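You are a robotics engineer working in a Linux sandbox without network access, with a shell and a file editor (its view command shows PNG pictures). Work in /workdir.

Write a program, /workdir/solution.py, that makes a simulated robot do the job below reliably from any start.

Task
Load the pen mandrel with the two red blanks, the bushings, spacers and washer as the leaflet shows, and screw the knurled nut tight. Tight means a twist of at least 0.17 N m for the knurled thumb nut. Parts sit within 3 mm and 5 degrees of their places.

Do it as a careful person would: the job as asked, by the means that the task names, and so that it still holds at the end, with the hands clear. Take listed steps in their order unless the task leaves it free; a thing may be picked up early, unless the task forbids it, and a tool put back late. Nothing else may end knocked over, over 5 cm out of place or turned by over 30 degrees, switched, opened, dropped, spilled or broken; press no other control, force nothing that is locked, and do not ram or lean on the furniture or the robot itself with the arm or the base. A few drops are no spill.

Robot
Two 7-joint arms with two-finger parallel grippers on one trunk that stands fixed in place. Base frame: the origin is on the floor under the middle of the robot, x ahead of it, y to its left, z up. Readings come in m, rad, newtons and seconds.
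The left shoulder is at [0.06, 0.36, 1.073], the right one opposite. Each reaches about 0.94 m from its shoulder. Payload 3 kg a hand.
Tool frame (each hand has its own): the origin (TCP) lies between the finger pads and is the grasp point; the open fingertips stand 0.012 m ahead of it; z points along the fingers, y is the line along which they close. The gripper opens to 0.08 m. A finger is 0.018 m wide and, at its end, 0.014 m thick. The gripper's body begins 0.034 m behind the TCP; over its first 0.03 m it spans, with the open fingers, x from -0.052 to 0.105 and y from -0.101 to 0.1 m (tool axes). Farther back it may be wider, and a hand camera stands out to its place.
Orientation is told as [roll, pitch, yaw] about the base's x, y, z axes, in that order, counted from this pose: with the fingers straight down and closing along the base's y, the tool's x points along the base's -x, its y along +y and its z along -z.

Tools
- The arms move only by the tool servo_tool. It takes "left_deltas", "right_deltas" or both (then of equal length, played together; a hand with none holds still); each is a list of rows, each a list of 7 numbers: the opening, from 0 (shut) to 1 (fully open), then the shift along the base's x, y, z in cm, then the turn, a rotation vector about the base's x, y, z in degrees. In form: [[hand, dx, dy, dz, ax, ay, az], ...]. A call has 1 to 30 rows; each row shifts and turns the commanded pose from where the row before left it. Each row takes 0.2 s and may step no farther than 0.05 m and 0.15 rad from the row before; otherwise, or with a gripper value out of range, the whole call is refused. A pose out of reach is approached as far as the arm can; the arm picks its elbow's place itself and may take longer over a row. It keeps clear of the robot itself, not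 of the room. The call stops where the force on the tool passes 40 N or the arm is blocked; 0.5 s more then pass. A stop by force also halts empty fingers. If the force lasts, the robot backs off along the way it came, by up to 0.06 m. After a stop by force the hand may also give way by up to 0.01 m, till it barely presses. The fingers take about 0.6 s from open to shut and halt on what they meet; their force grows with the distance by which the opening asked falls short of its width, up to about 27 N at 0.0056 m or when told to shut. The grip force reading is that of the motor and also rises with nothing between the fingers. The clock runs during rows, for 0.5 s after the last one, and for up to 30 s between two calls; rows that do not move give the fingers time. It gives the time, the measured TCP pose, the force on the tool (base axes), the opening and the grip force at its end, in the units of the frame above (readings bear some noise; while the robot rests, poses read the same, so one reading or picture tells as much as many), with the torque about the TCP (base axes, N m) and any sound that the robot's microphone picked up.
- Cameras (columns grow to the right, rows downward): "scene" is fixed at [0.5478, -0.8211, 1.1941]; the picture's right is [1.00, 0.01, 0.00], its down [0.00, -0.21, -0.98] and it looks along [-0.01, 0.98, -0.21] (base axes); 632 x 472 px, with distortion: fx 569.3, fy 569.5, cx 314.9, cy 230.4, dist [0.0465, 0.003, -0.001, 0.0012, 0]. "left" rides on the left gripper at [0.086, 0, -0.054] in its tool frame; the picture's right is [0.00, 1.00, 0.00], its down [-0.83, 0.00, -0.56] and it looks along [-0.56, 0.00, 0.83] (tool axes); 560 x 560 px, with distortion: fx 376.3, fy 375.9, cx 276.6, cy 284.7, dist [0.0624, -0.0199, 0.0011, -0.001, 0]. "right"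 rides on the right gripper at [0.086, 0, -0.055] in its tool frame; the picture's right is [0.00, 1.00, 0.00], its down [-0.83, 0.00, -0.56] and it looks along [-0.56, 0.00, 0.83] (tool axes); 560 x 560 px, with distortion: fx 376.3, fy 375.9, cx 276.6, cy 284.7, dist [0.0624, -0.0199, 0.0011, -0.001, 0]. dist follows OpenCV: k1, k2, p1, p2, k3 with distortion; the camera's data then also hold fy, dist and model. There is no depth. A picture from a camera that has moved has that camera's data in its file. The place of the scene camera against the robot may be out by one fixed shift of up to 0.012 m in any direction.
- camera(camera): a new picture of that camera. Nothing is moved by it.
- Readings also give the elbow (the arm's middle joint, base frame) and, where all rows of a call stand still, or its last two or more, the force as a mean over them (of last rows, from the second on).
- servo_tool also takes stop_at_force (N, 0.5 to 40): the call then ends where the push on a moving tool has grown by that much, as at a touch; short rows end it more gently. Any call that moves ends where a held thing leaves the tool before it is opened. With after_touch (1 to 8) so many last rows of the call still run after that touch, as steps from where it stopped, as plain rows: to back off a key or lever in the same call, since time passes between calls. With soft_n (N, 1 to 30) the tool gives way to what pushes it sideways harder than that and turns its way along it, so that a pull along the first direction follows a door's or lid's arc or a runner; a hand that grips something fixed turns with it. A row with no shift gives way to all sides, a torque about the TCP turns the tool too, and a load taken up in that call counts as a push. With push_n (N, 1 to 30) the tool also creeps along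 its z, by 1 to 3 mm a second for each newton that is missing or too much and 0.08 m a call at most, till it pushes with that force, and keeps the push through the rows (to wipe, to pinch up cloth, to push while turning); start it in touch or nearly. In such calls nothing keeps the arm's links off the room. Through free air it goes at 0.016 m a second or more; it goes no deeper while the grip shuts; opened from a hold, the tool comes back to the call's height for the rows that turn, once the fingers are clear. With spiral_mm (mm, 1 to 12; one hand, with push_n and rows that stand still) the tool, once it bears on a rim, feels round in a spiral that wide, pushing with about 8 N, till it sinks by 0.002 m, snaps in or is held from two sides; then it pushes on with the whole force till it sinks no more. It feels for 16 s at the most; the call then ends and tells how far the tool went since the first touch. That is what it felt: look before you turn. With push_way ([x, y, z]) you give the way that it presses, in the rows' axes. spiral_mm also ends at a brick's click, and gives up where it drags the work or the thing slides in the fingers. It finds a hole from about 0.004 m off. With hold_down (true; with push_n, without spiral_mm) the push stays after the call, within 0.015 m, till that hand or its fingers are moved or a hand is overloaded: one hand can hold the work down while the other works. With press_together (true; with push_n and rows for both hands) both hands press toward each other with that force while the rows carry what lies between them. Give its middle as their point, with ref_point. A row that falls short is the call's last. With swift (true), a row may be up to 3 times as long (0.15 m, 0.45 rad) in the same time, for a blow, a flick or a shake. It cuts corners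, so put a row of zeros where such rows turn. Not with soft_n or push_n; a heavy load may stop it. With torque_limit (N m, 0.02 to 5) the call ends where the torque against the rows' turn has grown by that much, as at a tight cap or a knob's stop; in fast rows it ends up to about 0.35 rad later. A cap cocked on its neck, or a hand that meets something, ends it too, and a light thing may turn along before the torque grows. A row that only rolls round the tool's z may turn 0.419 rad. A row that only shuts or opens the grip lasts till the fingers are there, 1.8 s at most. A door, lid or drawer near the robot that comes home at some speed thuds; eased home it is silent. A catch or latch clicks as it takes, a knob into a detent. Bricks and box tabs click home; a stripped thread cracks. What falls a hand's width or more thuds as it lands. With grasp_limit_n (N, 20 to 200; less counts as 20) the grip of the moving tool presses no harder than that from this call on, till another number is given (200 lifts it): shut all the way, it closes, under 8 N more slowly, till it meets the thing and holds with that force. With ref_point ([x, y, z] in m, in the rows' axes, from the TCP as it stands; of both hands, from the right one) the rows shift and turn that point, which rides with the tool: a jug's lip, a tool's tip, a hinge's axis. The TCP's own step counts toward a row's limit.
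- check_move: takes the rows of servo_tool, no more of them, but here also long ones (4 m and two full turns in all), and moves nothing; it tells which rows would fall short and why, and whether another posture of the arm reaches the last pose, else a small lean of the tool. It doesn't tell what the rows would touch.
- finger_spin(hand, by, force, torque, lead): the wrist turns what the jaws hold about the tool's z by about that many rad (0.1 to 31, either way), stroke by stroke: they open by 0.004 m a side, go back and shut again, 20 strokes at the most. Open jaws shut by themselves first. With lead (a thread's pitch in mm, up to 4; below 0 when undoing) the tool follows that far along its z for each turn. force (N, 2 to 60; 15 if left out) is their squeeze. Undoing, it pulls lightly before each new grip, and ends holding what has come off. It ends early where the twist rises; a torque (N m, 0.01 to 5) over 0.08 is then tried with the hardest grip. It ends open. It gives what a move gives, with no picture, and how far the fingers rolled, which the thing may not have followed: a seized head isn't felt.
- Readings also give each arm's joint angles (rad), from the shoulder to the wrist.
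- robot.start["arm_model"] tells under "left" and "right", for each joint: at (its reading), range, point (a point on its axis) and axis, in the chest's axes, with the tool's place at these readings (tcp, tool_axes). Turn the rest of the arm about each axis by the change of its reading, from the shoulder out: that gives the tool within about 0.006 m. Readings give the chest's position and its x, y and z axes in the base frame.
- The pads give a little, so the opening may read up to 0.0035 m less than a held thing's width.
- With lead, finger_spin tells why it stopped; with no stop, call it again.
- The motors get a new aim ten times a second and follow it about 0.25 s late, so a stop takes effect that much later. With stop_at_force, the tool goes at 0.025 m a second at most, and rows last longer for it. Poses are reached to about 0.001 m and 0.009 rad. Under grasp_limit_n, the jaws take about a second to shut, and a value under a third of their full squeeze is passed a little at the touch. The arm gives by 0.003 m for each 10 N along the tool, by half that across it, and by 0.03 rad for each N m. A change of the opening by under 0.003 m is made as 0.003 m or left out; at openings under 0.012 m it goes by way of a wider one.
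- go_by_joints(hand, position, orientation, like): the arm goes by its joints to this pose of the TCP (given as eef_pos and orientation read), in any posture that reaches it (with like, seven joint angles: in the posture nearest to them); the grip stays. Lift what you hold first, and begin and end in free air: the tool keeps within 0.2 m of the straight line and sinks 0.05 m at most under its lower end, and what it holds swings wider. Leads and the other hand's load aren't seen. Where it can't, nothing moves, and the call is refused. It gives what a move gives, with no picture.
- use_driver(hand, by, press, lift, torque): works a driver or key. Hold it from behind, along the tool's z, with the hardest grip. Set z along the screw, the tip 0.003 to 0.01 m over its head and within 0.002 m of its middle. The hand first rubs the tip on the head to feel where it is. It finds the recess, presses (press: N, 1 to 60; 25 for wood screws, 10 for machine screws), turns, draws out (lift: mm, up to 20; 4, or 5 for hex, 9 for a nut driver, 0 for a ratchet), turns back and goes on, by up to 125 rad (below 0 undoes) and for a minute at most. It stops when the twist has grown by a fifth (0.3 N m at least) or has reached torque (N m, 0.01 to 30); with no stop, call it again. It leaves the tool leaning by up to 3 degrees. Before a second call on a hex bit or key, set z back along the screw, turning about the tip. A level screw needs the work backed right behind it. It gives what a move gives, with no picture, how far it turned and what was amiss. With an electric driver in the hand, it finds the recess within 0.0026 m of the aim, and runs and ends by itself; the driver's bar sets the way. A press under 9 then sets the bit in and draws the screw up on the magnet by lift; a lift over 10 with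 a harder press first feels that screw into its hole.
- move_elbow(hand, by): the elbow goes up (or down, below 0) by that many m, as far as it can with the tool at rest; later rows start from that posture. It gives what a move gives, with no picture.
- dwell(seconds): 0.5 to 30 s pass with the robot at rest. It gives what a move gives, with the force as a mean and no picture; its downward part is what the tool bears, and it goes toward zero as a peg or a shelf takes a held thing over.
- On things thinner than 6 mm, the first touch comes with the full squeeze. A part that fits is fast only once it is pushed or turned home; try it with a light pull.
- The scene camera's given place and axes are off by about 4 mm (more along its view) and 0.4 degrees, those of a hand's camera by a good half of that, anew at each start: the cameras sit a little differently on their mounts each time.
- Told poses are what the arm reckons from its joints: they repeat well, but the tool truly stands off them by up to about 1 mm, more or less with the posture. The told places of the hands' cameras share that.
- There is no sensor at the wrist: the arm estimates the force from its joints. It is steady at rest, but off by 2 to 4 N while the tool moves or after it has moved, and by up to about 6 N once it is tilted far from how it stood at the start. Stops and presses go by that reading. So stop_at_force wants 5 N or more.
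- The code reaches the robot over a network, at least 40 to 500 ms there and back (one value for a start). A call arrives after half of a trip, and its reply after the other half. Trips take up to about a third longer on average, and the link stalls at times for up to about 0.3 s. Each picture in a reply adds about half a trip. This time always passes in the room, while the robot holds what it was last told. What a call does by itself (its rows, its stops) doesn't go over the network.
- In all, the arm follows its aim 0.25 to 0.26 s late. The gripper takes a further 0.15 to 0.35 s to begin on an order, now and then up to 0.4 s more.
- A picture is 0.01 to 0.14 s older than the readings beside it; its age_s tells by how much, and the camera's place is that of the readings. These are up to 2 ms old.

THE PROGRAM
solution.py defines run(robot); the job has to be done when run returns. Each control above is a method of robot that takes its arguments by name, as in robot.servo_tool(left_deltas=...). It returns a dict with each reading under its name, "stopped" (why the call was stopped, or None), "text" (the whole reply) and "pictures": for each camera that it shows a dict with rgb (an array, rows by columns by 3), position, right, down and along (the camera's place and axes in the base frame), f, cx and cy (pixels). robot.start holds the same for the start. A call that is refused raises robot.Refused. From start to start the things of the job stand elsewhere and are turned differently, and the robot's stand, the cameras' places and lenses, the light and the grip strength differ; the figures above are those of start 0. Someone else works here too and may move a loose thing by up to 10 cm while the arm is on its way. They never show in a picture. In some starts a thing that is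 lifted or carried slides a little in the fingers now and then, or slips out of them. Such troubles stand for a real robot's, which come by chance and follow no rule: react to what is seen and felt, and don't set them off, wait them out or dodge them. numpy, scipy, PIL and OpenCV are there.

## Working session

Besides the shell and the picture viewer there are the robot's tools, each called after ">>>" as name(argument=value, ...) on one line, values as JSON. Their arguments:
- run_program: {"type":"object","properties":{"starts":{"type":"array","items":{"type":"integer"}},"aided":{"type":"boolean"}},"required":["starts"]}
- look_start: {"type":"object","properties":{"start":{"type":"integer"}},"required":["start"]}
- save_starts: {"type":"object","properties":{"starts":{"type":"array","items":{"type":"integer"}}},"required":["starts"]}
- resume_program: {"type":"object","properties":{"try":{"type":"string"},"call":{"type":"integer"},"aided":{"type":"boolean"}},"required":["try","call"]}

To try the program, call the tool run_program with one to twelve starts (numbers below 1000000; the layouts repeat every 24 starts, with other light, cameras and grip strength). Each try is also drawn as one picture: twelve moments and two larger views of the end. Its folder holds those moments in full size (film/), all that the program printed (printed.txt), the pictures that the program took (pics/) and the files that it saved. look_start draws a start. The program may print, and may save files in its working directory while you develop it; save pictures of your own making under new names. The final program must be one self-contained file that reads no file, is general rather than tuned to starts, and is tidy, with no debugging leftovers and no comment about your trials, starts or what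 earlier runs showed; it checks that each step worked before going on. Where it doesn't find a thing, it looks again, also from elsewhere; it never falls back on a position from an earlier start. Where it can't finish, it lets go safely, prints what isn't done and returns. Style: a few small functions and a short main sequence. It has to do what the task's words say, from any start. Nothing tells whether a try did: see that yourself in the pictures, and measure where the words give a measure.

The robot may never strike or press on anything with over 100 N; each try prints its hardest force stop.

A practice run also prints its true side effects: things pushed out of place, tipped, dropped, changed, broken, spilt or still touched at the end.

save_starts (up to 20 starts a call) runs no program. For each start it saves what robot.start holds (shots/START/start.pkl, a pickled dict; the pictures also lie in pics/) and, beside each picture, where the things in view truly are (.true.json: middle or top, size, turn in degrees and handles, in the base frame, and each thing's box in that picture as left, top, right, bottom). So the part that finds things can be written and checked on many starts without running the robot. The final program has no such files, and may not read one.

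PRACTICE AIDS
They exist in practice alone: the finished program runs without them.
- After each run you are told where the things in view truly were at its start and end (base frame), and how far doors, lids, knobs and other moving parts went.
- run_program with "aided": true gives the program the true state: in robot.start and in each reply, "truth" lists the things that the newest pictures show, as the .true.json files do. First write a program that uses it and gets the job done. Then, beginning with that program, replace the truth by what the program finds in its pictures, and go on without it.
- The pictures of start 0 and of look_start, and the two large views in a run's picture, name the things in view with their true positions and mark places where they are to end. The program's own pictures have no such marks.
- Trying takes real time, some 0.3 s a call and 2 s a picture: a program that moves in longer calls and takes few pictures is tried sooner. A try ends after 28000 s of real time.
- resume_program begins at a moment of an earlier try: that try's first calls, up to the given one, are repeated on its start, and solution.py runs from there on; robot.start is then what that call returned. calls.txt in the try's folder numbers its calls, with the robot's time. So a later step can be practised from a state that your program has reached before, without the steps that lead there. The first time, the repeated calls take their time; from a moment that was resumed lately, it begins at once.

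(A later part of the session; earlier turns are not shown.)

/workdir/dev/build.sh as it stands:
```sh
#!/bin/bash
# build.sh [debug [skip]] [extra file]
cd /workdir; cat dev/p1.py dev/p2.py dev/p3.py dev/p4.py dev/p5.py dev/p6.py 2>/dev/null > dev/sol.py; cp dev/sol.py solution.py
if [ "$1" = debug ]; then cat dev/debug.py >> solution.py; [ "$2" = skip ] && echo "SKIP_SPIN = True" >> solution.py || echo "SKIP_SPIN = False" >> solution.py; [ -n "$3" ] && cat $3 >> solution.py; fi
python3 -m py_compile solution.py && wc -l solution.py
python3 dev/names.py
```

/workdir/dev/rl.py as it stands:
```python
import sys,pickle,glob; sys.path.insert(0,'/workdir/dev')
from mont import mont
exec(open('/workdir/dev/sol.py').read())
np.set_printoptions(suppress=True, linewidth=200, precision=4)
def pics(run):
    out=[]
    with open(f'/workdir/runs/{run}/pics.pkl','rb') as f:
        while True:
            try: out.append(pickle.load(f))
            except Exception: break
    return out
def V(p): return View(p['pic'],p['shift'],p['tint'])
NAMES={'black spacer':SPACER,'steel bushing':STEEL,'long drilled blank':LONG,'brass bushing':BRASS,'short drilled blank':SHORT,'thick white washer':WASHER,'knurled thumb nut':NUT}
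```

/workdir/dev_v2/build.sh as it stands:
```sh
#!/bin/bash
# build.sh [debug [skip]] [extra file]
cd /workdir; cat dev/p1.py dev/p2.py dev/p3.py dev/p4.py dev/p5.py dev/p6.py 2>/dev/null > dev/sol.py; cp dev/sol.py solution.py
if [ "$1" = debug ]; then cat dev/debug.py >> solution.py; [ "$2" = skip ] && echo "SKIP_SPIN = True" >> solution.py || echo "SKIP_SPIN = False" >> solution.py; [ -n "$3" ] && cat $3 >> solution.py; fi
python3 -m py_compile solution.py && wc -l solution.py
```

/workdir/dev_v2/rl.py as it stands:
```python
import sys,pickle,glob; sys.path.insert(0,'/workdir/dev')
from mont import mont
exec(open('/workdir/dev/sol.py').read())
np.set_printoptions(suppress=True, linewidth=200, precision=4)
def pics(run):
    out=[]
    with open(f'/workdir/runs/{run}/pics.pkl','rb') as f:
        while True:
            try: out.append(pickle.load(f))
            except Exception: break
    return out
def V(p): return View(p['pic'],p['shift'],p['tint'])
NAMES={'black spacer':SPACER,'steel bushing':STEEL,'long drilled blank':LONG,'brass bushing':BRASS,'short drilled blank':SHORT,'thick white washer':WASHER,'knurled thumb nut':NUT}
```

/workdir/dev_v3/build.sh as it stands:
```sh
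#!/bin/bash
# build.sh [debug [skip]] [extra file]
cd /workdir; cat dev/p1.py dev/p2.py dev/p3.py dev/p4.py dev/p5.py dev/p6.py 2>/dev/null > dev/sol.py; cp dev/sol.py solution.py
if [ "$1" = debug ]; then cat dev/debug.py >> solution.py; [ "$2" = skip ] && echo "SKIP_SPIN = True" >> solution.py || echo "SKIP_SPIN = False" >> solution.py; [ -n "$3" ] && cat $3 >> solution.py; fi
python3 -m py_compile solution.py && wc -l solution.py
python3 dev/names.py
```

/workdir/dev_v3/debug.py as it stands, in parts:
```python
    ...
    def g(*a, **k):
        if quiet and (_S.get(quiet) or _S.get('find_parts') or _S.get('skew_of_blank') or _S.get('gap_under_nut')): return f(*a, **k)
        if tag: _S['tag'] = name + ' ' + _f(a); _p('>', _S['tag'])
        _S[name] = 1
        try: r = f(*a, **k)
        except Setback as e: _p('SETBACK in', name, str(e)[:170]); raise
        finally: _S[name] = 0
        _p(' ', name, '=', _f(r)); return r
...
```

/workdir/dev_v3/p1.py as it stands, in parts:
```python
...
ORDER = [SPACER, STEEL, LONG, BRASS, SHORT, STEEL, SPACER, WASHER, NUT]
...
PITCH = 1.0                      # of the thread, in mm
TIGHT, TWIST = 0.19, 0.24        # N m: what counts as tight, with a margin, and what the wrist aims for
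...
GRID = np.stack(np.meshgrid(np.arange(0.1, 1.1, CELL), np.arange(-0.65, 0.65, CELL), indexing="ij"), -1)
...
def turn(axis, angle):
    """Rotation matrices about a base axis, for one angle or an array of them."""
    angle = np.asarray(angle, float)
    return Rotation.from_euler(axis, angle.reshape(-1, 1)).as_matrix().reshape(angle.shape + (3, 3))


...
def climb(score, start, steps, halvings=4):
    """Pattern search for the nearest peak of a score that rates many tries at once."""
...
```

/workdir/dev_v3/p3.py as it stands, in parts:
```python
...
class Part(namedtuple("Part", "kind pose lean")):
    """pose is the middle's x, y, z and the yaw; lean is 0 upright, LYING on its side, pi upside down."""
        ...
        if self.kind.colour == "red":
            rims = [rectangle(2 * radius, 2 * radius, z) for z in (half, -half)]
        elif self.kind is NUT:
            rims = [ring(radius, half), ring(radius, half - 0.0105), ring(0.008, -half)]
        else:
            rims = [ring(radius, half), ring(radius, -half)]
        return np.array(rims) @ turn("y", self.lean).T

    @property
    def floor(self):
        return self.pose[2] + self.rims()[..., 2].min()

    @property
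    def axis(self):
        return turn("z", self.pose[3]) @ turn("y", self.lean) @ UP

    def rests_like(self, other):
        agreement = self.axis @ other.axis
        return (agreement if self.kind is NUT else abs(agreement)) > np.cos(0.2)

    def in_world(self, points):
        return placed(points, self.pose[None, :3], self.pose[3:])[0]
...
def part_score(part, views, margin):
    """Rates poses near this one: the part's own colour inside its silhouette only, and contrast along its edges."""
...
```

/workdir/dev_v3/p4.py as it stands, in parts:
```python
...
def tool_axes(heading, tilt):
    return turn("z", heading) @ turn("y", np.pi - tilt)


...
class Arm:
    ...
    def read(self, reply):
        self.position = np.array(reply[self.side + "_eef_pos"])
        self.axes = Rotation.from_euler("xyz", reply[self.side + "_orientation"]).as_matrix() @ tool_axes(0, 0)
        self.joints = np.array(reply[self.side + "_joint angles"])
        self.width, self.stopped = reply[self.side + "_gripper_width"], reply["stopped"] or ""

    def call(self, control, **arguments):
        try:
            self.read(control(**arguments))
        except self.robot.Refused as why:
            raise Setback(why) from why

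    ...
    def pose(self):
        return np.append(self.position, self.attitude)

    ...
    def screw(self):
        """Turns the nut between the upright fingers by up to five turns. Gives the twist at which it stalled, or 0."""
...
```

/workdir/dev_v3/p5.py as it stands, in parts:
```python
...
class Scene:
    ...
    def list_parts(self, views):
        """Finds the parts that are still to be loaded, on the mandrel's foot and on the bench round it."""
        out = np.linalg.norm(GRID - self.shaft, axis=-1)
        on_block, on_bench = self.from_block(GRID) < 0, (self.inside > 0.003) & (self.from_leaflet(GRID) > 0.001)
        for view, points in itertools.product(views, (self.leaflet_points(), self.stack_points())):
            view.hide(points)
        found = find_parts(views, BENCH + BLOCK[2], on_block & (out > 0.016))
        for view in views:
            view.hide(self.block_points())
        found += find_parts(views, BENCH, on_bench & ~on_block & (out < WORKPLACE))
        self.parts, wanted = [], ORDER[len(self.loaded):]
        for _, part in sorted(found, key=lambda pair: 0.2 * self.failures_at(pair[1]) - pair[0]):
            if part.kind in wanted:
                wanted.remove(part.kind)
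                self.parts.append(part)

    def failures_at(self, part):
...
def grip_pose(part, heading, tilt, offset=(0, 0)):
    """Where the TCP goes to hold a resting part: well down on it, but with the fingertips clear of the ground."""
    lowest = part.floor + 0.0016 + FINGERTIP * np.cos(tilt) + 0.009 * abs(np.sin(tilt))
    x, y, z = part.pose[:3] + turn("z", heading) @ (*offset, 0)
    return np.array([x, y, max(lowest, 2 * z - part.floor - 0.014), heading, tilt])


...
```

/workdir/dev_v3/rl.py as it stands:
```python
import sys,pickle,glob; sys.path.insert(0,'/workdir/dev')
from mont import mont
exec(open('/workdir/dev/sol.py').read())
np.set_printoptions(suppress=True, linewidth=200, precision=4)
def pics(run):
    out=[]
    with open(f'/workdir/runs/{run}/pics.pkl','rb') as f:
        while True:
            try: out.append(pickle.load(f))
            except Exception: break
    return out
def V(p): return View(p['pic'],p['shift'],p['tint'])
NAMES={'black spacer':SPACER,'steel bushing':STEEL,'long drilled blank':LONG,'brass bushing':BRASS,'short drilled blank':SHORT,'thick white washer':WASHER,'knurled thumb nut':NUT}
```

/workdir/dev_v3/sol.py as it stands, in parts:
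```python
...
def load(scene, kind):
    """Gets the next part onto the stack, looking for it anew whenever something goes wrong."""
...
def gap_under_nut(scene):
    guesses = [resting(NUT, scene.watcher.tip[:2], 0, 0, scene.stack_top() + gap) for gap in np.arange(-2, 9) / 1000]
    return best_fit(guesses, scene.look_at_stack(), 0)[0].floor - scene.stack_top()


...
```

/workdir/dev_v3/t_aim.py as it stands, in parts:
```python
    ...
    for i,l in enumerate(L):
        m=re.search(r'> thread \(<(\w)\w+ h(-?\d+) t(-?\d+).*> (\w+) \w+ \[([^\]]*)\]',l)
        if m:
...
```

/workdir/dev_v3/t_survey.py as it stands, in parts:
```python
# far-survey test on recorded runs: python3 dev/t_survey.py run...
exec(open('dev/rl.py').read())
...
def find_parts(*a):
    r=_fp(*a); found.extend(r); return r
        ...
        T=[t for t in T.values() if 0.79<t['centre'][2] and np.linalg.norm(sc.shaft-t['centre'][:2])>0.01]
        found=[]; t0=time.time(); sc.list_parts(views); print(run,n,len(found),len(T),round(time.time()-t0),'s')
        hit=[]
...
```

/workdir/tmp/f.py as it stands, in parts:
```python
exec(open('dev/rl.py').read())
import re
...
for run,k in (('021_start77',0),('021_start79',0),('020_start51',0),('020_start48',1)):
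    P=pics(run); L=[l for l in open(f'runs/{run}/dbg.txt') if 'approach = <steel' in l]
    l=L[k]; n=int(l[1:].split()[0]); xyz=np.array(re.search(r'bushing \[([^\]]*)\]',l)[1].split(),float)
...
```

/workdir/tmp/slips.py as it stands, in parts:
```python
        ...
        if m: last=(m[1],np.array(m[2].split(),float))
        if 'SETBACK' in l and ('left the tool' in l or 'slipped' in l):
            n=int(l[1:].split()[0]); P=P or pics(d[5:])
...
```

View /workdir/tmp/f.png

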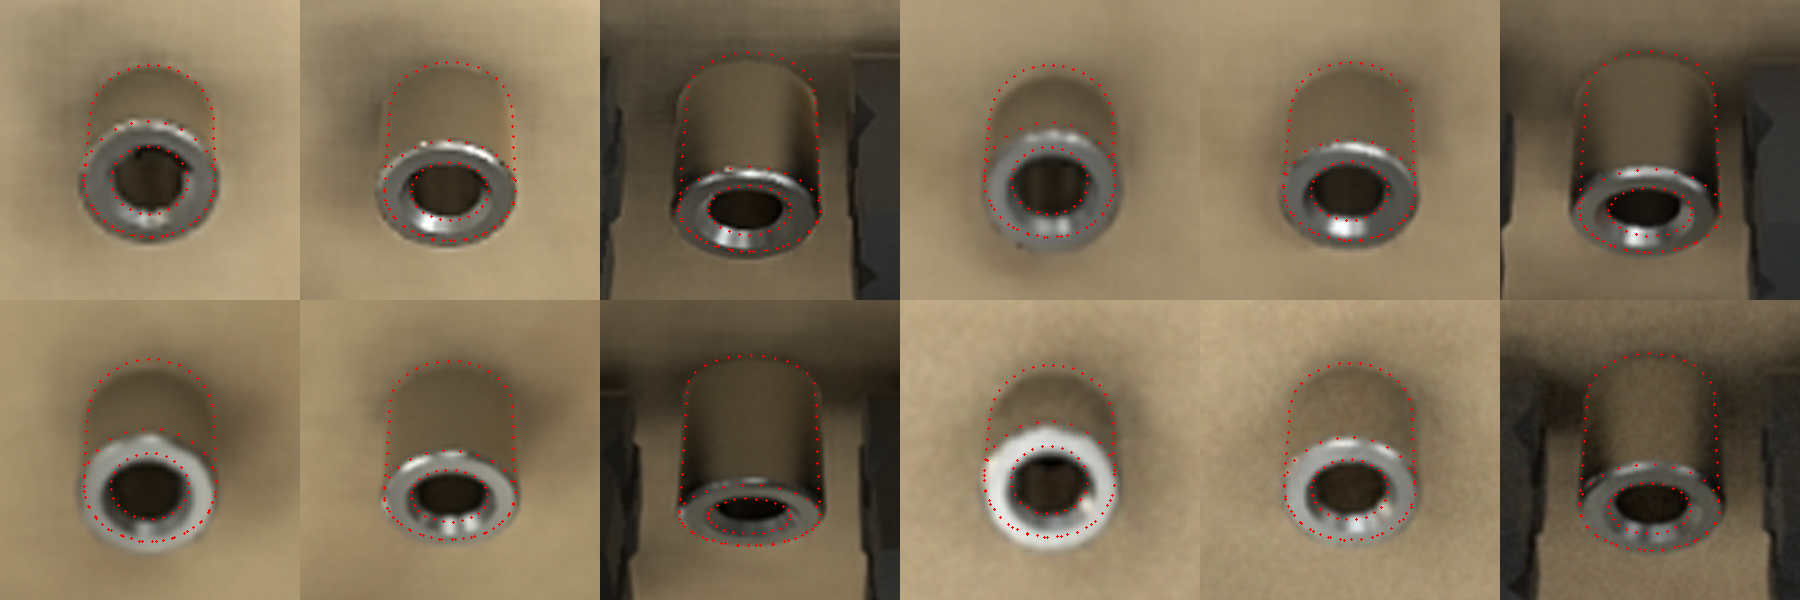

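```bash
cd /workdir && grep -h "spin" runs/015_start[49]/dbg.txt | sed -E 's/\[[^]]*,[^]]*\]//g' | cut -c1-260 | head -9; cat > dev/t_held.py <<'E'
exec(open('dev/rl.py').read())
import re
R=[]
for d in sorted(glob.glob('runs/020_*')+glob.glob('runs/021_*')):
    P=pics(d[5:]); L=open(d+'/dbg.txt').read().split('\n')
    shaft=np.mean([t['centre'][:2] for p in P[-30:] for t in p['truth'] if t['name'] in NAMES and 0.84<t['centre'][2]<1.0],0)
    for i,l in enumerate(L):
        m=re.search(r'approach = <(\w+ \w+) \[([^\]]*)\] (\S+) lean 0',l)
        if not m: continue
        th=next((x for x in L[i:i+5] if '> thread' in x),None)
        if not th: continue
        j=L.index(th)+1; first=None
        mv=[x for x in L[j:j+5] if ' move ' in x]
        if len(mv)<2 or 'left the tool' in mv[0]: continue
        n=int(l[1:].split()[0]); kind=next(k for k in ORDER if k.name==m[1]); part=Part(kind,np.append(np.array(m[2].split(),float),np.radians(float(m[3]))),0)
        ps=[p for p in P if n-5<p['n']<=n]; vs=[V(p) for p in ps]; p=ps[-1]
        true=[np.array(t['centre']) for t in p['truth'] if np.linalg.norm(t['centre']-part.pose[:3])<.01]
        if not true: continue
        free,_=climb(part_score(part,vs,0.0007),part.pose,(0.0004,0.0004,0.0004,0),2)
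        h=np.radians(float(re.search(r' h(-?\d+)',th)[1])); tip=(p['tip'][:2]-shaft)@tool_axes(h,0)[:2,0]
        R.append([(part.pose[:3]-true[0])@p['axes'][:,0]*1e3,(free[:3]-true[0])@p['axes'][:,0]*1e3,(free[2]-part.pose[2])*1e3,tip*1e3,'False' in mv[1],ORDER.index(kind)])
R=np.array(R); np.save('tmp/held.npy',R)
for w in (0,.25,.5,.75,1):
    e=R[:,0]*(1-w)+R[:,1]*w; f=R[:,4]>0
    print(w,'mean %.2f std %.2f max %.2f | failed mean %.2f ok mean %.2f'%(e.mean(),e.std(),np.abs(e).max(),e[f].mean(),e[~f].mean()))
print('dz',R[:,2].mean(),R[:,2].std(),'free-fixed: failed',(R[f,1]-R[f,0]).mean(),'ok',(R[~f,1]-R[~f,0]).mean(),f.sum(),len(f))
for k in set(R[:,5]): s=R[:,5]==k; print(ORDER[int(k)].name,R[s,:3].mean(0).round(2),R[s,:3].std(0).round(2),R[s,4].mean().round(2))
for lo in np.arange(-2,2.5,.5): s=(R[:,0]>=lo)&(R[:,0]<lo+.5); print(lo,s.sum(),R[s,4].sum(),end=' | ')
E
python3 dev/t_held.py
```

```text
[337 655.4]    spin   18.326   None
[338 717.9]    spin   15.708   None
[339 756.2]    spin   4.939   the twist at the wrist rose to the torque asked for
[423 807.1]    spin   18.151   None
[424 869.2]    spin   15.533   None
[425 906.3]    spin   4.416   the twist at the wrist rose to the torque asked for
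0 mean 0.01 std 0.82 max 2.24 | failed mean 0.72 ok mean -0.13
0.25 mean 0.00 std 0.77 max 2.04 | failed mean 0.62 ok mean -0.12
0.5 mean -0.01 std 0.75 max 2.08 | failed mean 0.53 ok mean -0.11
0.75 mean -0.01 std 0.76 max 2.32 | failed mean 0.43 ok mean -0.10
1 mean -0.02 std 0.80 max 2.59 | failed mean 0.33 ok mean -0.09
dz -0.03990384615384176 0.6930243019274464 free-fixed: failed -0.38333254902259867 ok 0.04078867318060571 34 208
black spacer [-0.12  0.14  0.25] [0.82 0.68 0.51] 0.17
steel bushing [ 0.27 -0.14 -0.51] [0.88 0.84 0.61] 0.26
long blank [-0.16 -0.71 -0.57] [0.65 0.55 0.41] 0.09
brass bushing [0.15 0.73 0.7 ] [0.74 0.6  0.51] 0.09
short blank [-0.03 -0.65 -0.61] [0.77 0.59 0.34] 0.17
white washer [-0.3   0.04  0.36] [0.78 0.59 0.53] 0.17
thumb nut [0.1  0.39 0.26] [0.77 0.66 0.46] 0.09
-2.0 8 0.0 | -1.5 15 0.0 | -1.0 29 1.0 | -0.5 47 4.0 | 0.0 62 12.0 | 0.5 26 7.0 | 1.0 12 4.0 | 1.5 6 3.0 | 2.0 3 3.0 | 
```

```bash
cd /workdir && python3 - <<'E'
import numpy as np
R=np.load('tmp/held.npy'); print('tip err along tool x', R[:,3].mean(), R[:,3].std())
e=R[:,0]-R[:,3]
for lo in np.arange(-2.5,3,.5): s=(e>=lo)&(e<lo+.5); print(lo,s.sum(),int(R[s,4].sum()),end=' | ')
import sys; sys.path.insert(0,'dev'); from ed import sub
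sub('''    def screw(self):
        """Turns the nut between the upright fingers by up to five turns. Gives the twist at which it stalled, or 0."""
        roll = self.joints[6]
        self.call(self.robot.finger_spin, hand=self.side, by=31, force=60, lead=PITCH, torque=TWIST)
        self.attitude = self.attitude + ((roll - self.joints[6]) * self.inward, 0)
        if "torque asked for" in self.stopped:
            return TWIST
        told = re.search(r"([\\d.]+) N m", self.stopped)
        return float(told[1]) if told else 0.0
''','''    def screw(self, angle, twist):
        """Turns the nut between the upright fingers by this angle at most; True if it stalled at this twist."""
        roll = self.joints[6]
        self.call(self.robot.finger_spin, hand=self.side, by=angle, force=60, lead=PITCH, torque=twist)
        self.attitude = self.attitude + ((roll - self.joints[6]) * self.inward, 0)
        return "torque asked for" in self.stopped
''')
sub('import re\n','')
sub('''until it stalls, twice in a row, and looks whether it sits on the stack."""''','''until it stalls, nips it up, and checks that it holds and sits on the stack."""''')
sub('''    stalled = any(arm.screw() >= TIGHT and arm.screw() >= TIGHT for _ in range(5))
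    if not stalled or gap_under_nut(scene) > 0.0025:
''','''    if any(arm.screw(31, TIGHT) for _ in range(4)):
        arm.screw(1.0, TWIST)
    if not arm.screw(0.5, TIGHT) or gap_under_nut(scene) > 0.0025:
''')
sub('TIGHT, TWIST = 0.19, 0.24 ','TIGHT, TWIST = 0.19, 0.25 ')
sub('''    held = (part.pose[:3] - arm.position) @ arm.axes * (1, 0, 1)
''','''    held = (part.pose[:3] - arm.position) @ arm.axes * (1, 0, 1) - (AIM_SHORT, 0, 0)
''')
sub('''HEADROOM = 0.04 ''','''AIM_SHORT = 0.0006               # a held part is aimed this far to the camera's side of the shaft
HEADROOM = 0.04 ''')
E
dev/build.sh debug noskip
```

```text
tip err along tool x -0.09649848000013567 0.6161616344745688
-2.5 2 0 | -2.0 9 1 | -1.5 15 0 | -1.0 29 0 | -0.5 39 0 | 0.0 44 5 | 0.5 32 7 | 1.0 24 10 | 1.5 8 6 | 2.0 5 4 | 2.5 1 1 | 1245 solution.py
```

```bash
cd /workdir && sed -i 's/^AIM_SHORT = 0.0006 /AIM_SHORT = 0.0007 /' dev/p1.py && dev/build.sh debug noskip && cat > dev/sum.sh <<'E'
#!/bin/bash
# sum.sh NNN : short digest of a batch
cd /workdir
for d in $(ls -dv runs/$1_*); do echo "== $d misses:" $(grep -c "False.*force on the tool" $d/dbg.txt) " skew:" $(grep "skew_of_blank =" $d/dbg.txt | awk '{printf "%.1f ", $NF*57.3}') " gap:" $(grep "gap_under_nut =" $d/dbg.txt | awk '{printf "%s ", $NF}') " spin:" $(grep " spin " $d/dbg.txt | sed -E 's/\[[^]]*\]//g; s/spin//; s/the twist at the wrist rose to the torque asked for/T/; s/None/-/')
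grep -E "SETBACK|heard [^t]|plan_shift|CRASH|out of reach" $d/dbg.txt | sed -E 's/did not get to its aim: stopped//' | cut -c1-${2:-140}; done
E
```

```text
1245 solution.py
```

>>> run_program(starts=[96,97,98,99,100,101,102,103,104,105,106,107], aided=true)

```text
start 96: the program ran to its end; ended at 767 s after 306 calls; force stops 0; side effects: none; picture: runs/022_start96/film.png
truly, at the start (base frame, m): black spacer middle [0.657, -0.04, 0.807], turned 26.0 degrees; steel bushing middle [0.482, 0.139, 0.806], turned -26.0 degrees; long drilled blank middle [0.392, 0.193, 0.826], turned -122.0 degrees; brass bushing middle [0.718, -0.157, 0.806], turned 40.0 degrees; short drilled blank middle [0.437, 0.201, 0.819], turned 40.0 degrees; steel bushing middle [0.483, 0.08, 0.806], turned -52.0 degrees; black spacer middle [0.704, -0.064, 0.807], turned -155.0 degrees; thick white washer middle [0.528, 0.116, 0.804], turned -89.0 degrees; knurled thumb nut middle [0.631, -0.075, 0.808], turned -71.0 degrees
truly, at the end (base frame, m): black spacer middle [0.601, 0.035, 0.987], turned 32.0 degrees; steel bushing middle [0.601, 0.035, 0.974], turned -59.0 degrees; long drilled blank middle [0.601, 0.035, 0.892], turned -135.0 degrees; brass bushing middle [0.601, 0.035, 0.924], turned 61.0 degrees; short drilled blank middle [0.601, 0.035, 0.949], turned 45.0 degrees; black spacer middle [0.601, 0.035, 0.847], turned -146.0 degrees; thick white washer middle [0.601, 0.035, 0.998], turned -95.0 degrees; knurled thumb nut middle [0.601, 0.035, 1.011], turned -85.0 degrees
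truly, parts that move: direction switch turns from 0 (shut) to 80 (open) degrees: 0 at the start, 0 to 0 on the way, 0 at the end

start 97: the program ran to its end; ended at 866 s after 314 calls; force stops 0; side effects: none; picture: runs/022_start97/film.png
truly, at the start (base frame, m): black spacer middle [0.487, 0.031, 0.807], turned 89.0 degrees; steel bushing middle [0.4, 0.169, 0.806], turned -15.0 degrees; long drilled blank middle [0.507, 0.294, 0.826], turned -46.0 degrees; brass bushing middle [0.434, 0.259, 0.806], turned -65.0 degrees; short drilled blank middle [0.431, 0.127, 0.819], turned -159.0 degrees; steel bushing middle [0.298, 0.283, 0.806], turned 149.0 degrees; black spacer middle [0.624, 0.037, 0.807], turned -80.0 degrees; thick white washer middle [0.592, 0.018, 0.804], turned 22.0 degrees; knurled thumb nut middle [0.739, -0.179, 0.808], turned 135.0 degrees; mandrel leaflet middle [0.76, 0.143, 0.923], turned -50.0 degrees
truly, at the end (base frame, m): black spacer middle [0.53, 0.106, 0.847], turned 90.0 degrees; long drilled blank middle [0.53, 0.106, 0.892], turned -45.0 degrees; brass bushing middle [0.53, 0.106, 0.924], turned -78.0 degrees; short drilled blank middle [0.53, 0.106, 0.949], turned -135.0 degrees; steel bushing middle [0.53, 0.106, 0.974], turned 136.0 degrees; black spacer middle [0.53, 0.106, 0.987], turned -60.0 degrees; thick white washer middle [0.53, 0.106, 0.998], turned 33.0 degrees; knurled thumb nut middle [0.53, 0.106, 1.011], turned 156.0 degrees
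truly, parts that move: start button slides from 0 (shut) to 4 (open) mm: -0 at the start, -0 to -0 on the way, -0 at the end; stop button slides from 0 (shut) to 4 (open) mm: -0 at the start, -0 to -0 on the way, -0 at the end; direction switch turns from 0 (shut) to 80 (open) degrees: 0 at the start, 0 to 0 on the way, 0 at the end

start 98: the program ran to its end; ended at 816 s after 316 calls; force stops 0; side effects: none; picture: runs/022_start98/film.png
truly, at the start (base frame, m): black spacer middle [0.667, -0.019, 0.807], turned 100.0 degrees; steel bushing middle [0.5, 0.079, 0.806], turned 109.0 degrees; long drilled blank middle [0.521, 0.159, 0.826], turned 95.0 degrees; brass bushing middle [0.821, -0.172, 0.806], turned -173.0 degrees; short drilled blank middle [0.682, -0.08, 0.819], turned 28.0 degrees; steel bushing middle [0.43, 0.112, 0.806], turned 75.0 degrees; black spacer middle [0.783, -0.145, 0.807], turned -29.0 degrees; thick white washer middle [0.744, -0.063, 0.804], turned -143.0 degrees; knurled thumb nut middle [0.543, -0.015, 0.808], turned -107.0 degrees
truly, at the end (base frame, m): black spacer middle [0.601, 0.035, 0.987], turned 110.0 degrees; steel bushing middle [0.601, 0.035, 0.974], turned 101.0 degrees; long drilled blank middle [0.601, 0.035, 0.892], turned 44.0 degrees; brass bushing middle [0.601, 0.035, 0.924], turned -136.0 degrees; short drilled blank middle [0.601, 0.035, 0.949], turned 45.0 degrees; steel bushing middle [0.601, 0.035, 0.86], turned 54.0 degrees; black spacer middle [0.601, 0.035, 0.847], turned -10.0 degrees; thick white washer middle [0.601, 0.035, 0.998], turned -131.0 degrees; knurled thumb nut middle [0.601, 0.035, 1.011], turned -126.0 degrees

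start 99: the program ran to its end; ended at 790 s after 312 calls; force stops 0; side effects: none; picture: runs/022_start99/film.png
truly, at the start (base frame, m): black spacer middle [0.774, -0.212, 0.807], turned 30.0 degrees; steel bushing middle [0.682, 0.255, 0.806], turned 84.0 degrees; long drilled blank middle [0.685, 0.199, 0.826], turned 144.0 degrees; brass bushing middle [0.764, -0.151, 0.806], turned 68.0 degrees; short drilled blank middle [0.741, -0.003, 0.819], turned 75.0 degrees; steel bushing middle [0.697, 0.005, 0.806], turned 129.0 degrees; black spacer middle [0.736, 0.209, 0.807], turned 94.0 degrees; thick white washer middle [0.683, 0.043, 0.804], turned 136.0 degrees; knurled thumb nut middle [0.719, -0.198, 0.808], turned 90.0 degrees; lathe spindle middle [0.9, -0.575, 1.178], turned to 0.0 degrees (shut 0.0, open 360.0)
truly, at the end (base frame, m): black spacer middle [0.75, 0.1, 0.987], turned 54.0 degrees; long drilled blank middle [0.75, 0.1, 0.892], turned -180.0 degrees; brass bushing middle [0.75, 0.1, 0.924], turned 86.0 degrees; short drilled blank middle [0.75, 0.1, 0.949], turned 0.0 degrees; steel bushing middle [0.75, 0.1, 0.974], turned 143.0 degrees; black spacer middle [0.75, 0.1, 0.847], turned 79.0 degrees; thick white washer middle [0.75, 0.1, 0.998], turned 136.0 degrees; knurled thumb nut middle [0.75, 0.1, 1.011], turned 92.0 degrees
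truly, parts that move: lathe spindle turns from 0 (shut) to 360 (open) degrees: 0 at the start, 0 to 0 on the way, 0 at the end; start button slides from 0 (shut) to 4 (open) mm: -0 at the start, -0 to -0 on the way, -0 at the end; stop button slides from 0 (shut) to 4 (open) mm: -0 at the start, -0 to -0 on the way, -0 at the end; direction switch turns from 0 (shut) to 80 (open) degrees: 0 at the start, 0 to 0 on the way, 0 at the end

start 100: the program ran to its end; ended at 1095 s after 573 calls; force stops 0; side effects: none; picture: runs/022_start100/film.png
truly, at the start (base frame, m): black spacer middle [0.851, -0.101, 0.807], turned 38.0 degrees; steel bushing middle [0.48, 0.164, 0.806], turned -136.0 degrees; long drilled blank middle [0.458, 0.236, 0.826], turned 166.0 degrees; brass bushing middle [0.526, 0.051, 0.806], turned -6.0 degrees; short drilled blank middle [0.586, 0.112, 0.819], turned -90.0 degrees; steel bushing middle [0.618, -0.004, 0.806], turned 130.0 degrees; black spacer middle [0.638, -0.04, 0.807], turned -88.0 degrees; thick white washer middle [0.583, 0.021, 0.804], turned -24.0 degrees; knurled thumb nut middle [0.772, -0.04, 0.808], turned -46.0 degrees
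truly, at the end (base frame, m): black spacer middle [0.777, -0.047, 0.823], turned 5.0 degrees; long drilled blank middle [0.672, 0.035, 0.892], turned 135.0 degrees; short drilled blank middle [0.672, 0.035, 0.949], turned -136.0 degrees; steel bushing middle [0.672, 0.035, 0.974], turned 144.0 degrees; black spacer middle [0.672, 0.035, 0.847], turned -57.0 degrees; thick white washer middle [0.583, 0.021, 0.804], turned -24.0 degrees; knurled thumb nut middle [0.772, -0.04, 0.808], turned -46.0 degrees
truly, parts that move: direction switch turns from 0 (shut) to 80 (open) degrees: 0 at the start, 0 to 0 on the way, 0 at the end; main switch turns from 0 (shut) to 90 (open) degrees: 90 at the start, 90 to 90 on the way, 90 at the end
Trying again: the steel bushing is no longer where it was
Trying again: the right hand did not get to its aim: stopped in row 10 (right hand): the held thing left the tool; the commanded pose is now the measured one
Trying again: no black spacer is to be seen
Trying again: no black spacer is to be seen
Trying again: no black spacer is to be seen
Trying again: no black spacer is to be seen
Trying again: no black spacer is to be seen
Trying again: no black spacer is to be seen
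Trying again: no black spacer is to be seen
Trying again: no black spacer is to be seen
Trying again: no black spacer is to be seen
Not done: the black spacer is not on the mandrel. Still to be fitted: black spacer, white washer, thumb nut

start 101: the program ran to its end; ended at 719 s after 295 calls; force stops 0; side effects: none; picture: runs/022_start101/film.png
truly, at the start (base frame, m): black spacer middle [0.701, -0.026, 0.807], turned 24.0 degrees; steel bushing middle [0.528, -0.009, 0.806], turned 142.0 degrees; long drilled blank middle [0.573, -0.046, 0.826], turned 117.0 degrees; brass bushing middle [0.654, -0.062, 0.806], turned -130.0 degrees; short drilled blank middle [0.476, 0.176, 0.819], turned -30.0 degrees; steel bushing middle [0.477, 0.106, 0.806], turned -100.0 degrees; black spacer middle [0.659, 0.014, 0.807], turned -120.0 degrees; thick white washer middle [0.789, -0.113, 0.804], turned -4.0 degrees; knurled thumb nut middle [0.717, -0.07, 0.808], turned 54.0 degrees; mandrel leaflet middle [0.77, 0.139, 0.923], turned -41.0 degrees
truly, at the end (base frame, m): black spacer middle [0.566, 0.071, 0.847], turned 43.0 degrees; steel bushing middle [0.566, 0.071, 0.974], turned 127.0 degrees; long drilled blank middle [0.566, 0.071, 0.892], turned 136.0 degrees; brass bushing middle [0.566, 0.071, 0.924], turned -147.0 degrees; short drilled blank middle [0.566, 0.071, 0.949], turned -44.0 degrees; steel bushing middle [0.566, 0.071, 0.86], turned -122.0 degrees; black spacer middle [0.566, 0.071, 0.987], turned -105.0 degrees; thick white washer middle [0.566, 0.071, 0.998], turned 19.0 degrees; knurled thumb nut middle [0.566, 0.071, 1.011], turned 38.0 degrees
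truly, parts that move: start button slides from 0 (shut) to 4 (open) mm: -0 at the start, -0 to -0 on the way, -0 at the end

start 102: the program ran to its end; ended at 798 s after 343 calls; force stops 0; side effects: none; picture: runs/022_start102/film.png
truly, at the start (base frame, m): black spacer middle [0.806, -0.267, 0.807], turned -76.0 degrees; steel bushing middle [0.584, 0.26, 0.806], turned -174.0 degrees; long drilled blank middle [0.574, 0.087, 0.826], turned 10.0 degrees; brass bushing middle [0.751, -0.134, 0.806], turned -138.0 degrees; short drilled blank middle [0.448, 0.129, 0.819], turned -172.0 degrees; steel bushing middle [0.521, 0.066, 0.806], turned 43.0 degrees; black spacer middle [0.802, -0.102, 0.807], turned 40.0 degrees; thick white washer middle [0.74, -0.19, 0.804], turned 13.0 degrees; knurled thumb nut middle [0.65, -0.126, 0.808], turned -52.0 degrees
truly, at the end (base frame, m): black spacer middle [0.636, 0.0, 0.847], turned -54.0 degrees; steel bushing middle [0.636, 0.0, 0.86], turned 179.0 degrees; long drilled blank middle [0.637, 0.0, 0.892], turned -44.0 degrees; brass bushing middle [0.636, 0.0, 0.924], turned -129.0 degrees; short drilled blank middle [0.636, 0.0, 0.949], turned 134.0 degrees; steel bushing middle [0.636, 0.0, 0.974], turned 16.0 degrees; black spacer middle [0.636, 0.0, 0.987], turned 53.0 degrees; thick white washer middle [0.636, 0.0, 0.998], turned 31.0 degrees; knurled thumb nut middle [0.636, 0.0, 1.011], turned -61.0 degrees
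Trying again: the black spacer is no longer where it was

start 103: the program ran to its end; ended at 886 s after 376 calls; force stops 0; side effects: none; picture: runs/022_start103/film.png
truly, at the start (base frame, m): black spacer middle [0.634, 0.031, 0.807], turned -104.0 degrees; steel bushing middle [0.532, -0.015, 0.806], turned 79.0 degrees; long drilled blank middle [0.485, 0.043, 0.826], turned -99.0 degrees; brass bushing middle [0.436, 0.15, 0.806], turned -31.0 degrees; short drilled blank middle [0.421, 0.359, 0.819], turned -143.0 degrees; steel bushing middle [0.465, 0.166, 0.806], turned 133.0 degrees; black spacer middle [0.626, -0.052, 0.807], turned -80.0 degrees; thick white washer middle [0.414, 0.198, 0.804], turned 96.0 degrees; knurled thumb nut middle [0.586, 0.025, 0.808], turned -129.0 degrees
truly, at the end (base frame, m): black spacer middle [0.53, 0.106, 0.987], turned -94.0 degrees; long drilled blank middle [0.53, 0.106, 0.892], turned -135.0 degrees; brass bushing middle [0.53, 0.106, 0.924], turned -42.0 degrees; short drilled blank middle [0.53, 0.106, 0.949], turned -134.0 degrees; steel bushing middle [0.53, 0.106, 0.974], turned 149.0 degrees; black spacer middle [0.53, 0.106, 0.847], turned -64.0 degrees; thick white washer middle [0.53, 0.106, 0.998], turned 85.0 degrees; knurled thumb nut middle [0.53, 0.106, 1.011], turned -145.0 degrees
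truly, parts that move: start button slides from 0 (shut) to 4 (open) mm: -0 at the start, -0 to -0 on the way, -0 at the end; stop button slides from 0 (shut) to 4 (open) mm: -0 at the start, -0 to -0 on the way, -0 at the end; direction switch turns from 0 (shut) to 80 (open) degrees: 0 at the start, 0 to 0 on the way, 0 at the end; lathe spindle turns from 0 (shut) to 360 (open) degrees: 0 at the start, 0 to 0 on the way, 0 at the end; speed dial turns from 0 (shut) to 270 (open) degrees: 60 at the start, 60 to 60 on the way, 60 at the end
Trying again: no steel bushing is to be seen
Trying again: the nut is not tight

start 104: the program ran to its end; ended at 1028 s after 455 calls; force stops 0; side effects: none; picture: runs/022_start104/film.png
truly, at the start (base frame, m): black spacer middle [0.68, -0.031, 0.807], turned 18.0 degrees; steel bushing middle [0.566, 0.052, 0.806], turned 113.0 degrees; long drilled blank middle [0.521, 0.218, 0.826], turned -170.0 degrees; brass bushing middle [0.728, -0.084, 0.806], turned -149.0 degrees; short drilled blank middle [0.506, 0.128, 0.819], turned -139.0 degrees; steel bushing middle [0.435, 0.158, 0.806], turned -83.0 degrees; black spacer middle [0.73, -0.019, 0.807], turned -24.0 degrees; thick white washer middle [0.792, -0.056, 0.804], turned -158.0 degrees; knurled thumb nut middle [0.82, -0.219, 0.808], turned 53.0 degrees
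truly, at the end (base frame, m): black spacer middle [0.636, 0.071, 0.847], turned 31.0 degrees; steel bushing middle [0.637, 0.071, 0.974], turned 125.0 degrees; long drilled blank middle [0.636, 0.071, 0.892], turned -46.0 degrees; brass bushing middle [0.636, 0.071, 0.924], turned -150.0 degrees; short drilled blank middle [0.636, 0.071, 0.949], turned -135.0 degrees; black spacer middle [0.636, 0.071, 0.987], turned -18.0 degrees; thick white washer middle [0.636, 0.071, 0.998], turned -134.0 degrees; knurled thumb nut middle [0.636, 0.071, 1.011], turned 50.0 degrees
truly, parts that move: lathe spindle turns from 0 (shut) to 360 (open) degrees: 0 at the start, 0 to 0 on the way, 0 at the end; direction switch turns from 0 (shut) to 80 (open) degrees: 0 at the start, 0 to 0 on the way, 0 at the end
Trying again: the black spacer is no longer where it was
Trying again: the left hand did not get to its aim: stopped in row 5 (left hand): the held thing left the tool; the commanded pose is now the measured one
Trying again: the steel bushing is no longer where it was
Trying again: no steel bushing is to be seen

start 105: the program ran to its end; ended at 812 s after 351 calls; force stops 0; side effects: none; picture: runs/022_start105/film.png
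truly, at the start (base frame, m): black spacer middle [0.715, -0.22, 0.807], turned -123.0 degrees; steel bushing middle [0.374, 0.248, 0.806], turned 47.0 degrees; long drilled blank middle [0.37, 0.186, 0.826], turned -79.0 degrees; brass bushing middle [0.666, -0.175, 0.806], turned 49.0 degrees; short drilled blank middle [0.423, 0.133, 0.819], turned 81.0 degrees; steel bushing middle [0.432, 0.29, 0.806], turned 42.0 degrees; black spacer middle [0.454, -0.008, 0.807], turned 81.0 degrees; thick white washer middle [0.421, 0.057, 0.804], turned 62.0 degrees; knurled thumb nut middle [0.678, -0.116, 0.808], turned 142.0 degrees; mandrel leaflet middle [0.742, 0.105, 0.923], turned -44.0 degrees
truly, at the end (base frame, m): black spacer middle [0.53, 0.035, 0.987], turned -87.0 degrees; steel bushing middle [0.531, 0.036, 0.974], turned 34.0 degrees; long drilled blank middle [0.53, 0.036, 0.892], turned -45.0 degrees; brass bushing middle [0.53, 0.036, 0.924], turned 92.0 degrees; short drilled blank middle [0.53, 0.035, 0.949], turned 44.0 degrees; black spacer middle [0.53, 0.035, 0.847], turned 33.0 degrees; thick white washer middle [0.531, 0.036, 0.998], turned 52.0 degrees; knurled thumb nut middle [0.53, 0.036, 1.011], turned 142.0 degrees
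truly, parts that move: start button slides from 0 (shut) to 4 (open) mm: -0 at the start, -0 to -0 on the way, -0 at the end; stop button slides from 0 (shut) to 4 (open) mm: -0 at the start, -0 to -0 on the way, -0 at the end

start 106: the program ran to its end; ended at 809 s after 492 calls; force stops 0; side effects: mandrel short on the floor; picture: runs/022_start106/film.png
truly, at the start (base frame, m): black spacer middle [0.655, -0.225, 0.807], turned -162.0 degrees; steel bushing middle [0.517, -0.14, 0.806], turned 135.0 degrees; long drilled blank middle [0.504, -0.027, 0.826], turned -85.0 degrees; brass bushing middle [0.738, -0.229, 0.806], turned 73.0 degrees; short drilled blank middle [0.572, -0.18, 0.819], turned -176.0 degrees; steel bushing middle [0.377, 0.09, 0.806], turned -101.0 degrees; black spacer middle [0.836, -0.273, 0.807], turned 53.0 degrees; thick white washer middle [0.451, -0.067, 0.804], turned 57.0 degrees; knurled thumb nut middle [0.675, -0.161, 0.808], turned -32.0 degrees
truly, at the end (base frame, m): black spacer middle [0.566, -0.07, 0.847], turned -148.0 degrees; steel bushing middle [0.517, -0.14, 0.806], turned 135.0 degrees; long drilled blank middle [0.566, -0.071, 0.892], turned -135.0 degrees; brass bushing middle [0.566, -0.071, 0.924], turned 92.0 degrees; short drilled blank middle [0.654, -0.665, 0.01], turned 27.0 degrees; black spacer middle [0.836, -0.273, 0.807], turned 53.0 degrees; thick white washer middle [0.451, -0.067, 0.804], turned 57.0 degrees; knurled thumb nut middle [0.675, -0.161, 0.808], turned -32.0 degrees
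truly, parts that move: start button slides from 0 (shut) to 4 (open) mm: -0 at the start, -0 to -0 on the way, -0 at the end
Trying again: the right hand did not get to its aim: stopped in row 7 (right hand): the held thing left the tool; the commanded pose is now the measured one
Trying again: no short blank is to be seen
Trying again: no short blank is to be seen
Trying again: no short blank is to be seen
Trying again: no short blank is to be seen
Trying again: no short blank is to be seen
Trying again: no short blank is to be seen
Trying again: no short blank is to be seen
Trying again: no short blank is to be seen
Trying again: no short blank is to be seen
Not done: the short blank is not on the mandrel. Still to be fitted: short blank, steel bushing, black spacer, white washer, thumb nut

start 107: the program ran to its end; ended at 834 s after 302 calls; force stops 0; side effects: none; picture: runs/022_start107/film.png
truly, at the start (base frame, m): black spacer middle [0.839, -0.105, 0.807], turned 87.0 degrees; steel bushing middle [0.786, -0.033, 0.806], turned 140.0 degrees; long drilled blank middle [0.553, 0.224, 0.826], turned 55.0 degrees; brass bushing middle [0.545, 0.152, 0.806], turned -47.0 degrees; short drilled blank middle [0.532, 0.259, 0.819], turned -46.0 degrees; steel bushing middle [0.605, 0.295, 0.806], turned 100.0 degrees; black spacer middle [0.755, -0.062, 0.807], turned 141.0 degrees; thick white washer middle [0.718, -0.026, 0.804], turned -22.0 degrees; knurled thumb nut middle [0.577, 0.123, 0.808], turned 11.0 degrees
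truly, at the end (base frame, m): black spacer middle [0.707, 0.071, 0.987], turned 97.0 degrees; long drilled blank middle [0.707, 0.071, 0.892], turned 44.0 degrees; brass bushing middle [0.707, 0.071, 0.924], turned -45.0 degrees; short drilled blank middle [0.707, 0.071, 0.949], turned -45.0 degrees; steel bushing middle [0.707, 0.071, 0.974], turned 62.0 degrees; black spacer middle [0.707, 0.071, 0.847], turned 125.0 degrees; thick white washer middle [0.707, 0.071, 0.998], turned -12.0 degrees; knurled thumb nut middle [0.707, 0.071, 1.011], turned -12.0 degrees
```

```bash
cd /workdir; dev/sum.sh 022 135; cat > tmp/f.py <<'E'
exec(open('dev/rl.py').read())
P=pics('022_start106'); last=None
for p in P:
    t=[(t['centre'],t['tilt']) for t in p['truth'] if t['name'].startswith('short d')]
    if t and t!=last: print(p['n'],p['side'],p['pos'],t); last=t
E
python3 tmp/f.py | tail -4
```

```text
== runs/022_start96 misses: 0  skew: 0.0 0.0  gap: 0.006 0.000  spin: 17.628 - 15.708 - 4.538 T 0.035 T 0.017 T
== runs/022_start97 misses: 0  skew: 0.4 -0.0  gap: 0.006 0.001  spin: 17.453 - 15.708 - 4.538 T 0.035 T 0.017 T
== runs/022_start98 misses: 0  skew: 0.4 43.8 0.4  gap: 0.006 0.000  spin: 17.628 - 15.708 - 4.555 T 0.035 T 0.0 T
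== runs/022_start99 misses: 0  skew: -0.6 -0.6  gap: 0.005 -0.001  spin: 17.977 - 15.708 - 4.102 T 0.017 T 0.0 T
== runs/022_start100 misses: 0  skew: -0.0 -1.4  gap:  spin:
[184 382.1] SETBACK in approach the steel bushing is no longer where it was
[256 527.4] SETBACK in thread the right hand  in row 10 (right hand): the held thing left the tool; the commanded pose is now the measu
== runs/022_start101 misses: 1  skew: 0.4 0.4  gap: 0.006 0.000  spin: 17.628 - 15.533 - 4.992 T 0.017 T 0.017 T
== runs/022_start102 misses: 0  skew: 1.4 -0.6  gap: 0.006 0.000  spin: 17.802 - 15.533 - 4.538 T 0.017 T 0.017 T
[206 381.9] SETBACK in approach the black spacer is no longer where it was
== runs/022_start103 misses: 0  skew: 0.0 2.3 1.3  gap: 0.006 0.000 0.000  spin: 17.453 - 15.708 - 4.538 T 0.489 T 0.506 - 0.035 T 0.017 T 0.0 T
[348 812.8] SETBACK in tighten the nut is not tight
== runs/022_start104 misses: 0  skew: -0.0 0.4  gap: 0.006 0.000  spin: 17.802 - 15.533 - 4.538 T 0.017 T 0.017 T
[55 102.8] SETBACK in approach the black spacer is no longer where it was
[151 287.3] SETBACK in pick the left hand  in row 5 (left hand): the held thing left the tool; the commanded pose is now the measured o
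[266 513.2] SETBACK in approach the steel bushing is no longer where it was
== runs/022_start105 misses: 2  skew: 3.3 0.4 -2.3 -1.4  gap: 0.006 0.000  spin: 17.453 - 15.708 - 4.538 T 0.035 T 0.035 T
== runs/022_start106 misses: 0  skew: -0.0  gap:  spin:
[164 300.8] SETBACK in thread the right hand  in row 7 (right hand): the held thing left the tool; the commanded pose is now the measur
== runs/022_start107 misses: 0  skew: -0.6 -1.0  gap: 0.006 0.000  spin: 17.802 - 15.533 - 4.538 T 0.035 T 0.017 T
7 right [ 0.4499 -0.0999  1.15  ] [([0.572, -0.18, 0.819], 0)]
164 right [ 0.5689 -0.1524  1.0601] [([0.584, -0.63, 0.086], 41)]
171 right [ 0.5661 -0.0711  1.0215] [([0.654, -0.665, 0.01], 90)]
```

```bash
cd /workdir && python3 - <<'E'
import sys; sys.path.insert(0,'dev'); from ed import sub
sub('arm.screw(1.0, TWIST)','arm.screw(1.5, TWIST)')
sub('arm.screw(0.5, TIGHT)','arm.screw(1.5, TIGHT)')
sub('''        """Finds the parts that are still to be loaded, on the mandrel's foot and on the bench round it."""''',
'''        """Finds the parts that are still to be loaded: on the mandrel's foot, on the bench, or on one another."""''')
sub('''        self.parts, wanted = [], ORDER[len(self.loaded):]
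''','''        self.parts, wanted = [], ORDER[len(self.loaded):]
        if sum(fit > 0.7 and part.kind is wanted[0] for fit, part in found) < wanted.count(wanted[0]):
            for _, below in list(found):
                near = np.linalg.norm(GRID - below.pose[:2], axis=-1) < max(below.kind.width, below.kind.length) / 2
                found += [pair for pair in find_parts(views, below.top, near) if pair[1].kind.colour != below.kind.colour]
''')
sub('''    @property
    def axis(self):''','''    @property
    def top(self):
        return 2 * self.pose[2] - self.floor

    @property
    def axis(self):''')
sub('''    x, y, z = part.pose[:3] + turn("z", heading) @ (*offset, 0)
    return np.array([x, y, max(lowest, 2 * z - part.floor - 0.014), heading, tilt])''','''    x, y, _ = part.pose[:3] + turn("z", heading) @ (*offset, 0)
    return np.array([x, y, max(lowest, part.top - 0.014), heading, tilt])''')
s=open('dev/t_survey.py').read()
s=s.replace("        found=[]; t0","        sc.loaded=ORDER[:len({round(t['centre'][2],2) for p in P if p['n']<g[0]['n'] for t in p['truth'] if t['name'] in NAMES and np.linalg.norm(sc.shaft-t['centre'][:2])<0.004 and 0.84<t['centre'][2]<1.0})]\n        found=[]; t0")
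open('dev/t_survey.py','w').write(s)
E
dev/build.sh debug noskip; (N=5 python3 dev/t_survey.py 022_start100 | grep ^0 > tmp/a.txt &); N=5 python3 dev/t_survey.py 022_start103 022_start104 | grep ^0; cat tmp/a.txt
```

```text
1253 solution.py
LONG [810]
022_start103 0 9 9 15 s
022_start103 0 FALSE white washer [0.467 0.164 0.804 0.   ] 0 0.57 steel bushing 3
022_start103 0 MISSED steel bushing [0.465, 0.166, 0.806] 0
022_start103 1 4 4 6 s
022_start104 0 10 9 14 s
022_start104 0 FALSE white washer [0.567 0.052 0.804 0.   ] 0 0.6 steel bushing 2
022_start104 0 FALSE steel bushing [ 0.831 -0.277  0.806  2.379] 1.6 0.56 knurled thumb nut 60
022_start104 0 MISSED steel bushing [0.566, 0.052, 0.806] 0
022_start104 1 9 9 15 s
022_start104 2 8 7 13 s
022_start104 2 FALSE white washer [0.566 0.052 0.804 0.   ] 0 0.6 steel bushing 2
022_start104 2 FALSE steel bushing [ 0.83  -0.278  0.806  2.279] 1.6 0.58 knurled thumb nut 60
022_start104 2 MISSED steel bushing [0.566, 0.052, 0.806] 0
022_start104 3 5 4 11 s
022_start104 3 FALSE white washer [0.567 0.052 0.804 0.   ] 0 0.59 steel bushing 2
022_start104 3 FALSE white washer [ 0.789 -0.057  0.813  0.   ] 0 0.68 thick white washer 10
022_start104 3 MISSED steel bushing [0.566, 0.052, 0.806] 0
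022_start104 4 5 4 7 s
022_start104 4 FALSE steel bushing [ 0.831 -0.278  0.806 -0.575] 1.6 0.55 knurled thumb nut 60
022_start100 0 11 9 17 s
022_start100 0 FALSE white washer [ 0.979 -0.12   0.808  1.907] 1.6 0.58 black spacer 130
022_start100 0 FALSE steel bushing [ 0.87  -0.316  0.806  2.512] 1.6 0.63 black spacer 216
022_start100 1 7 4 16 s
022_start100 1 FALSE white washer [ 0.979 -0.117  0.808  1.997] 1.6 0.57 black spacer 129
022_start100 1 FALSE white washer [ 0.96  -0.125  0.808  1.974] 1.6 0.58 black spacer 111
022_start100 1 FALSE steel bushing [ 0.87  -0.316  0.806  2.697] 1.6 0.57 black spacer 216
022_start100 2 5 3 13 s
022_start100 2 FALSE thumb nut [ 0.775 -0.044  0.808  0.   ] 0 0.81 black spacer 16
022_start100 2 FALSE steel bushing [ 0.87  -0.317  0.806 -0.661] 1.6 0.61 black spacer 286
022_start100 2 FALSE steel bushing [ 0.882 -0.33   0.806  2.505] 1.6 0.55 black spacer 303
022_start100 2 MISSED knurled thumb nut [0.772, -0.04, 0.808] 0
022_start100 3 4 3 11 s
022_start100 3 FALSE thumb nut [ 0.775 -0.043  0.808  0.   ] 0 0.84 black spacer 16
022_start100 3 FALSE steel bushing [ 0.87  -0.316  0.806 -0.709] 1.6 0.63 black spacer 286
022_start100 3 MISSED knurled thumb nut [0.772, -0.04, 0.808] 0
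022_start100 4 5 3 11 s
022_start100 4 FALSE white washer [ 0.982 -0.116  0.808  2.   ] 1.6 0.57 black spacer 217
022_start100 4 FALSE white washer [ 0.977 -0.112  0.825  1.968] 1.6 0.59 black spacer 210
```

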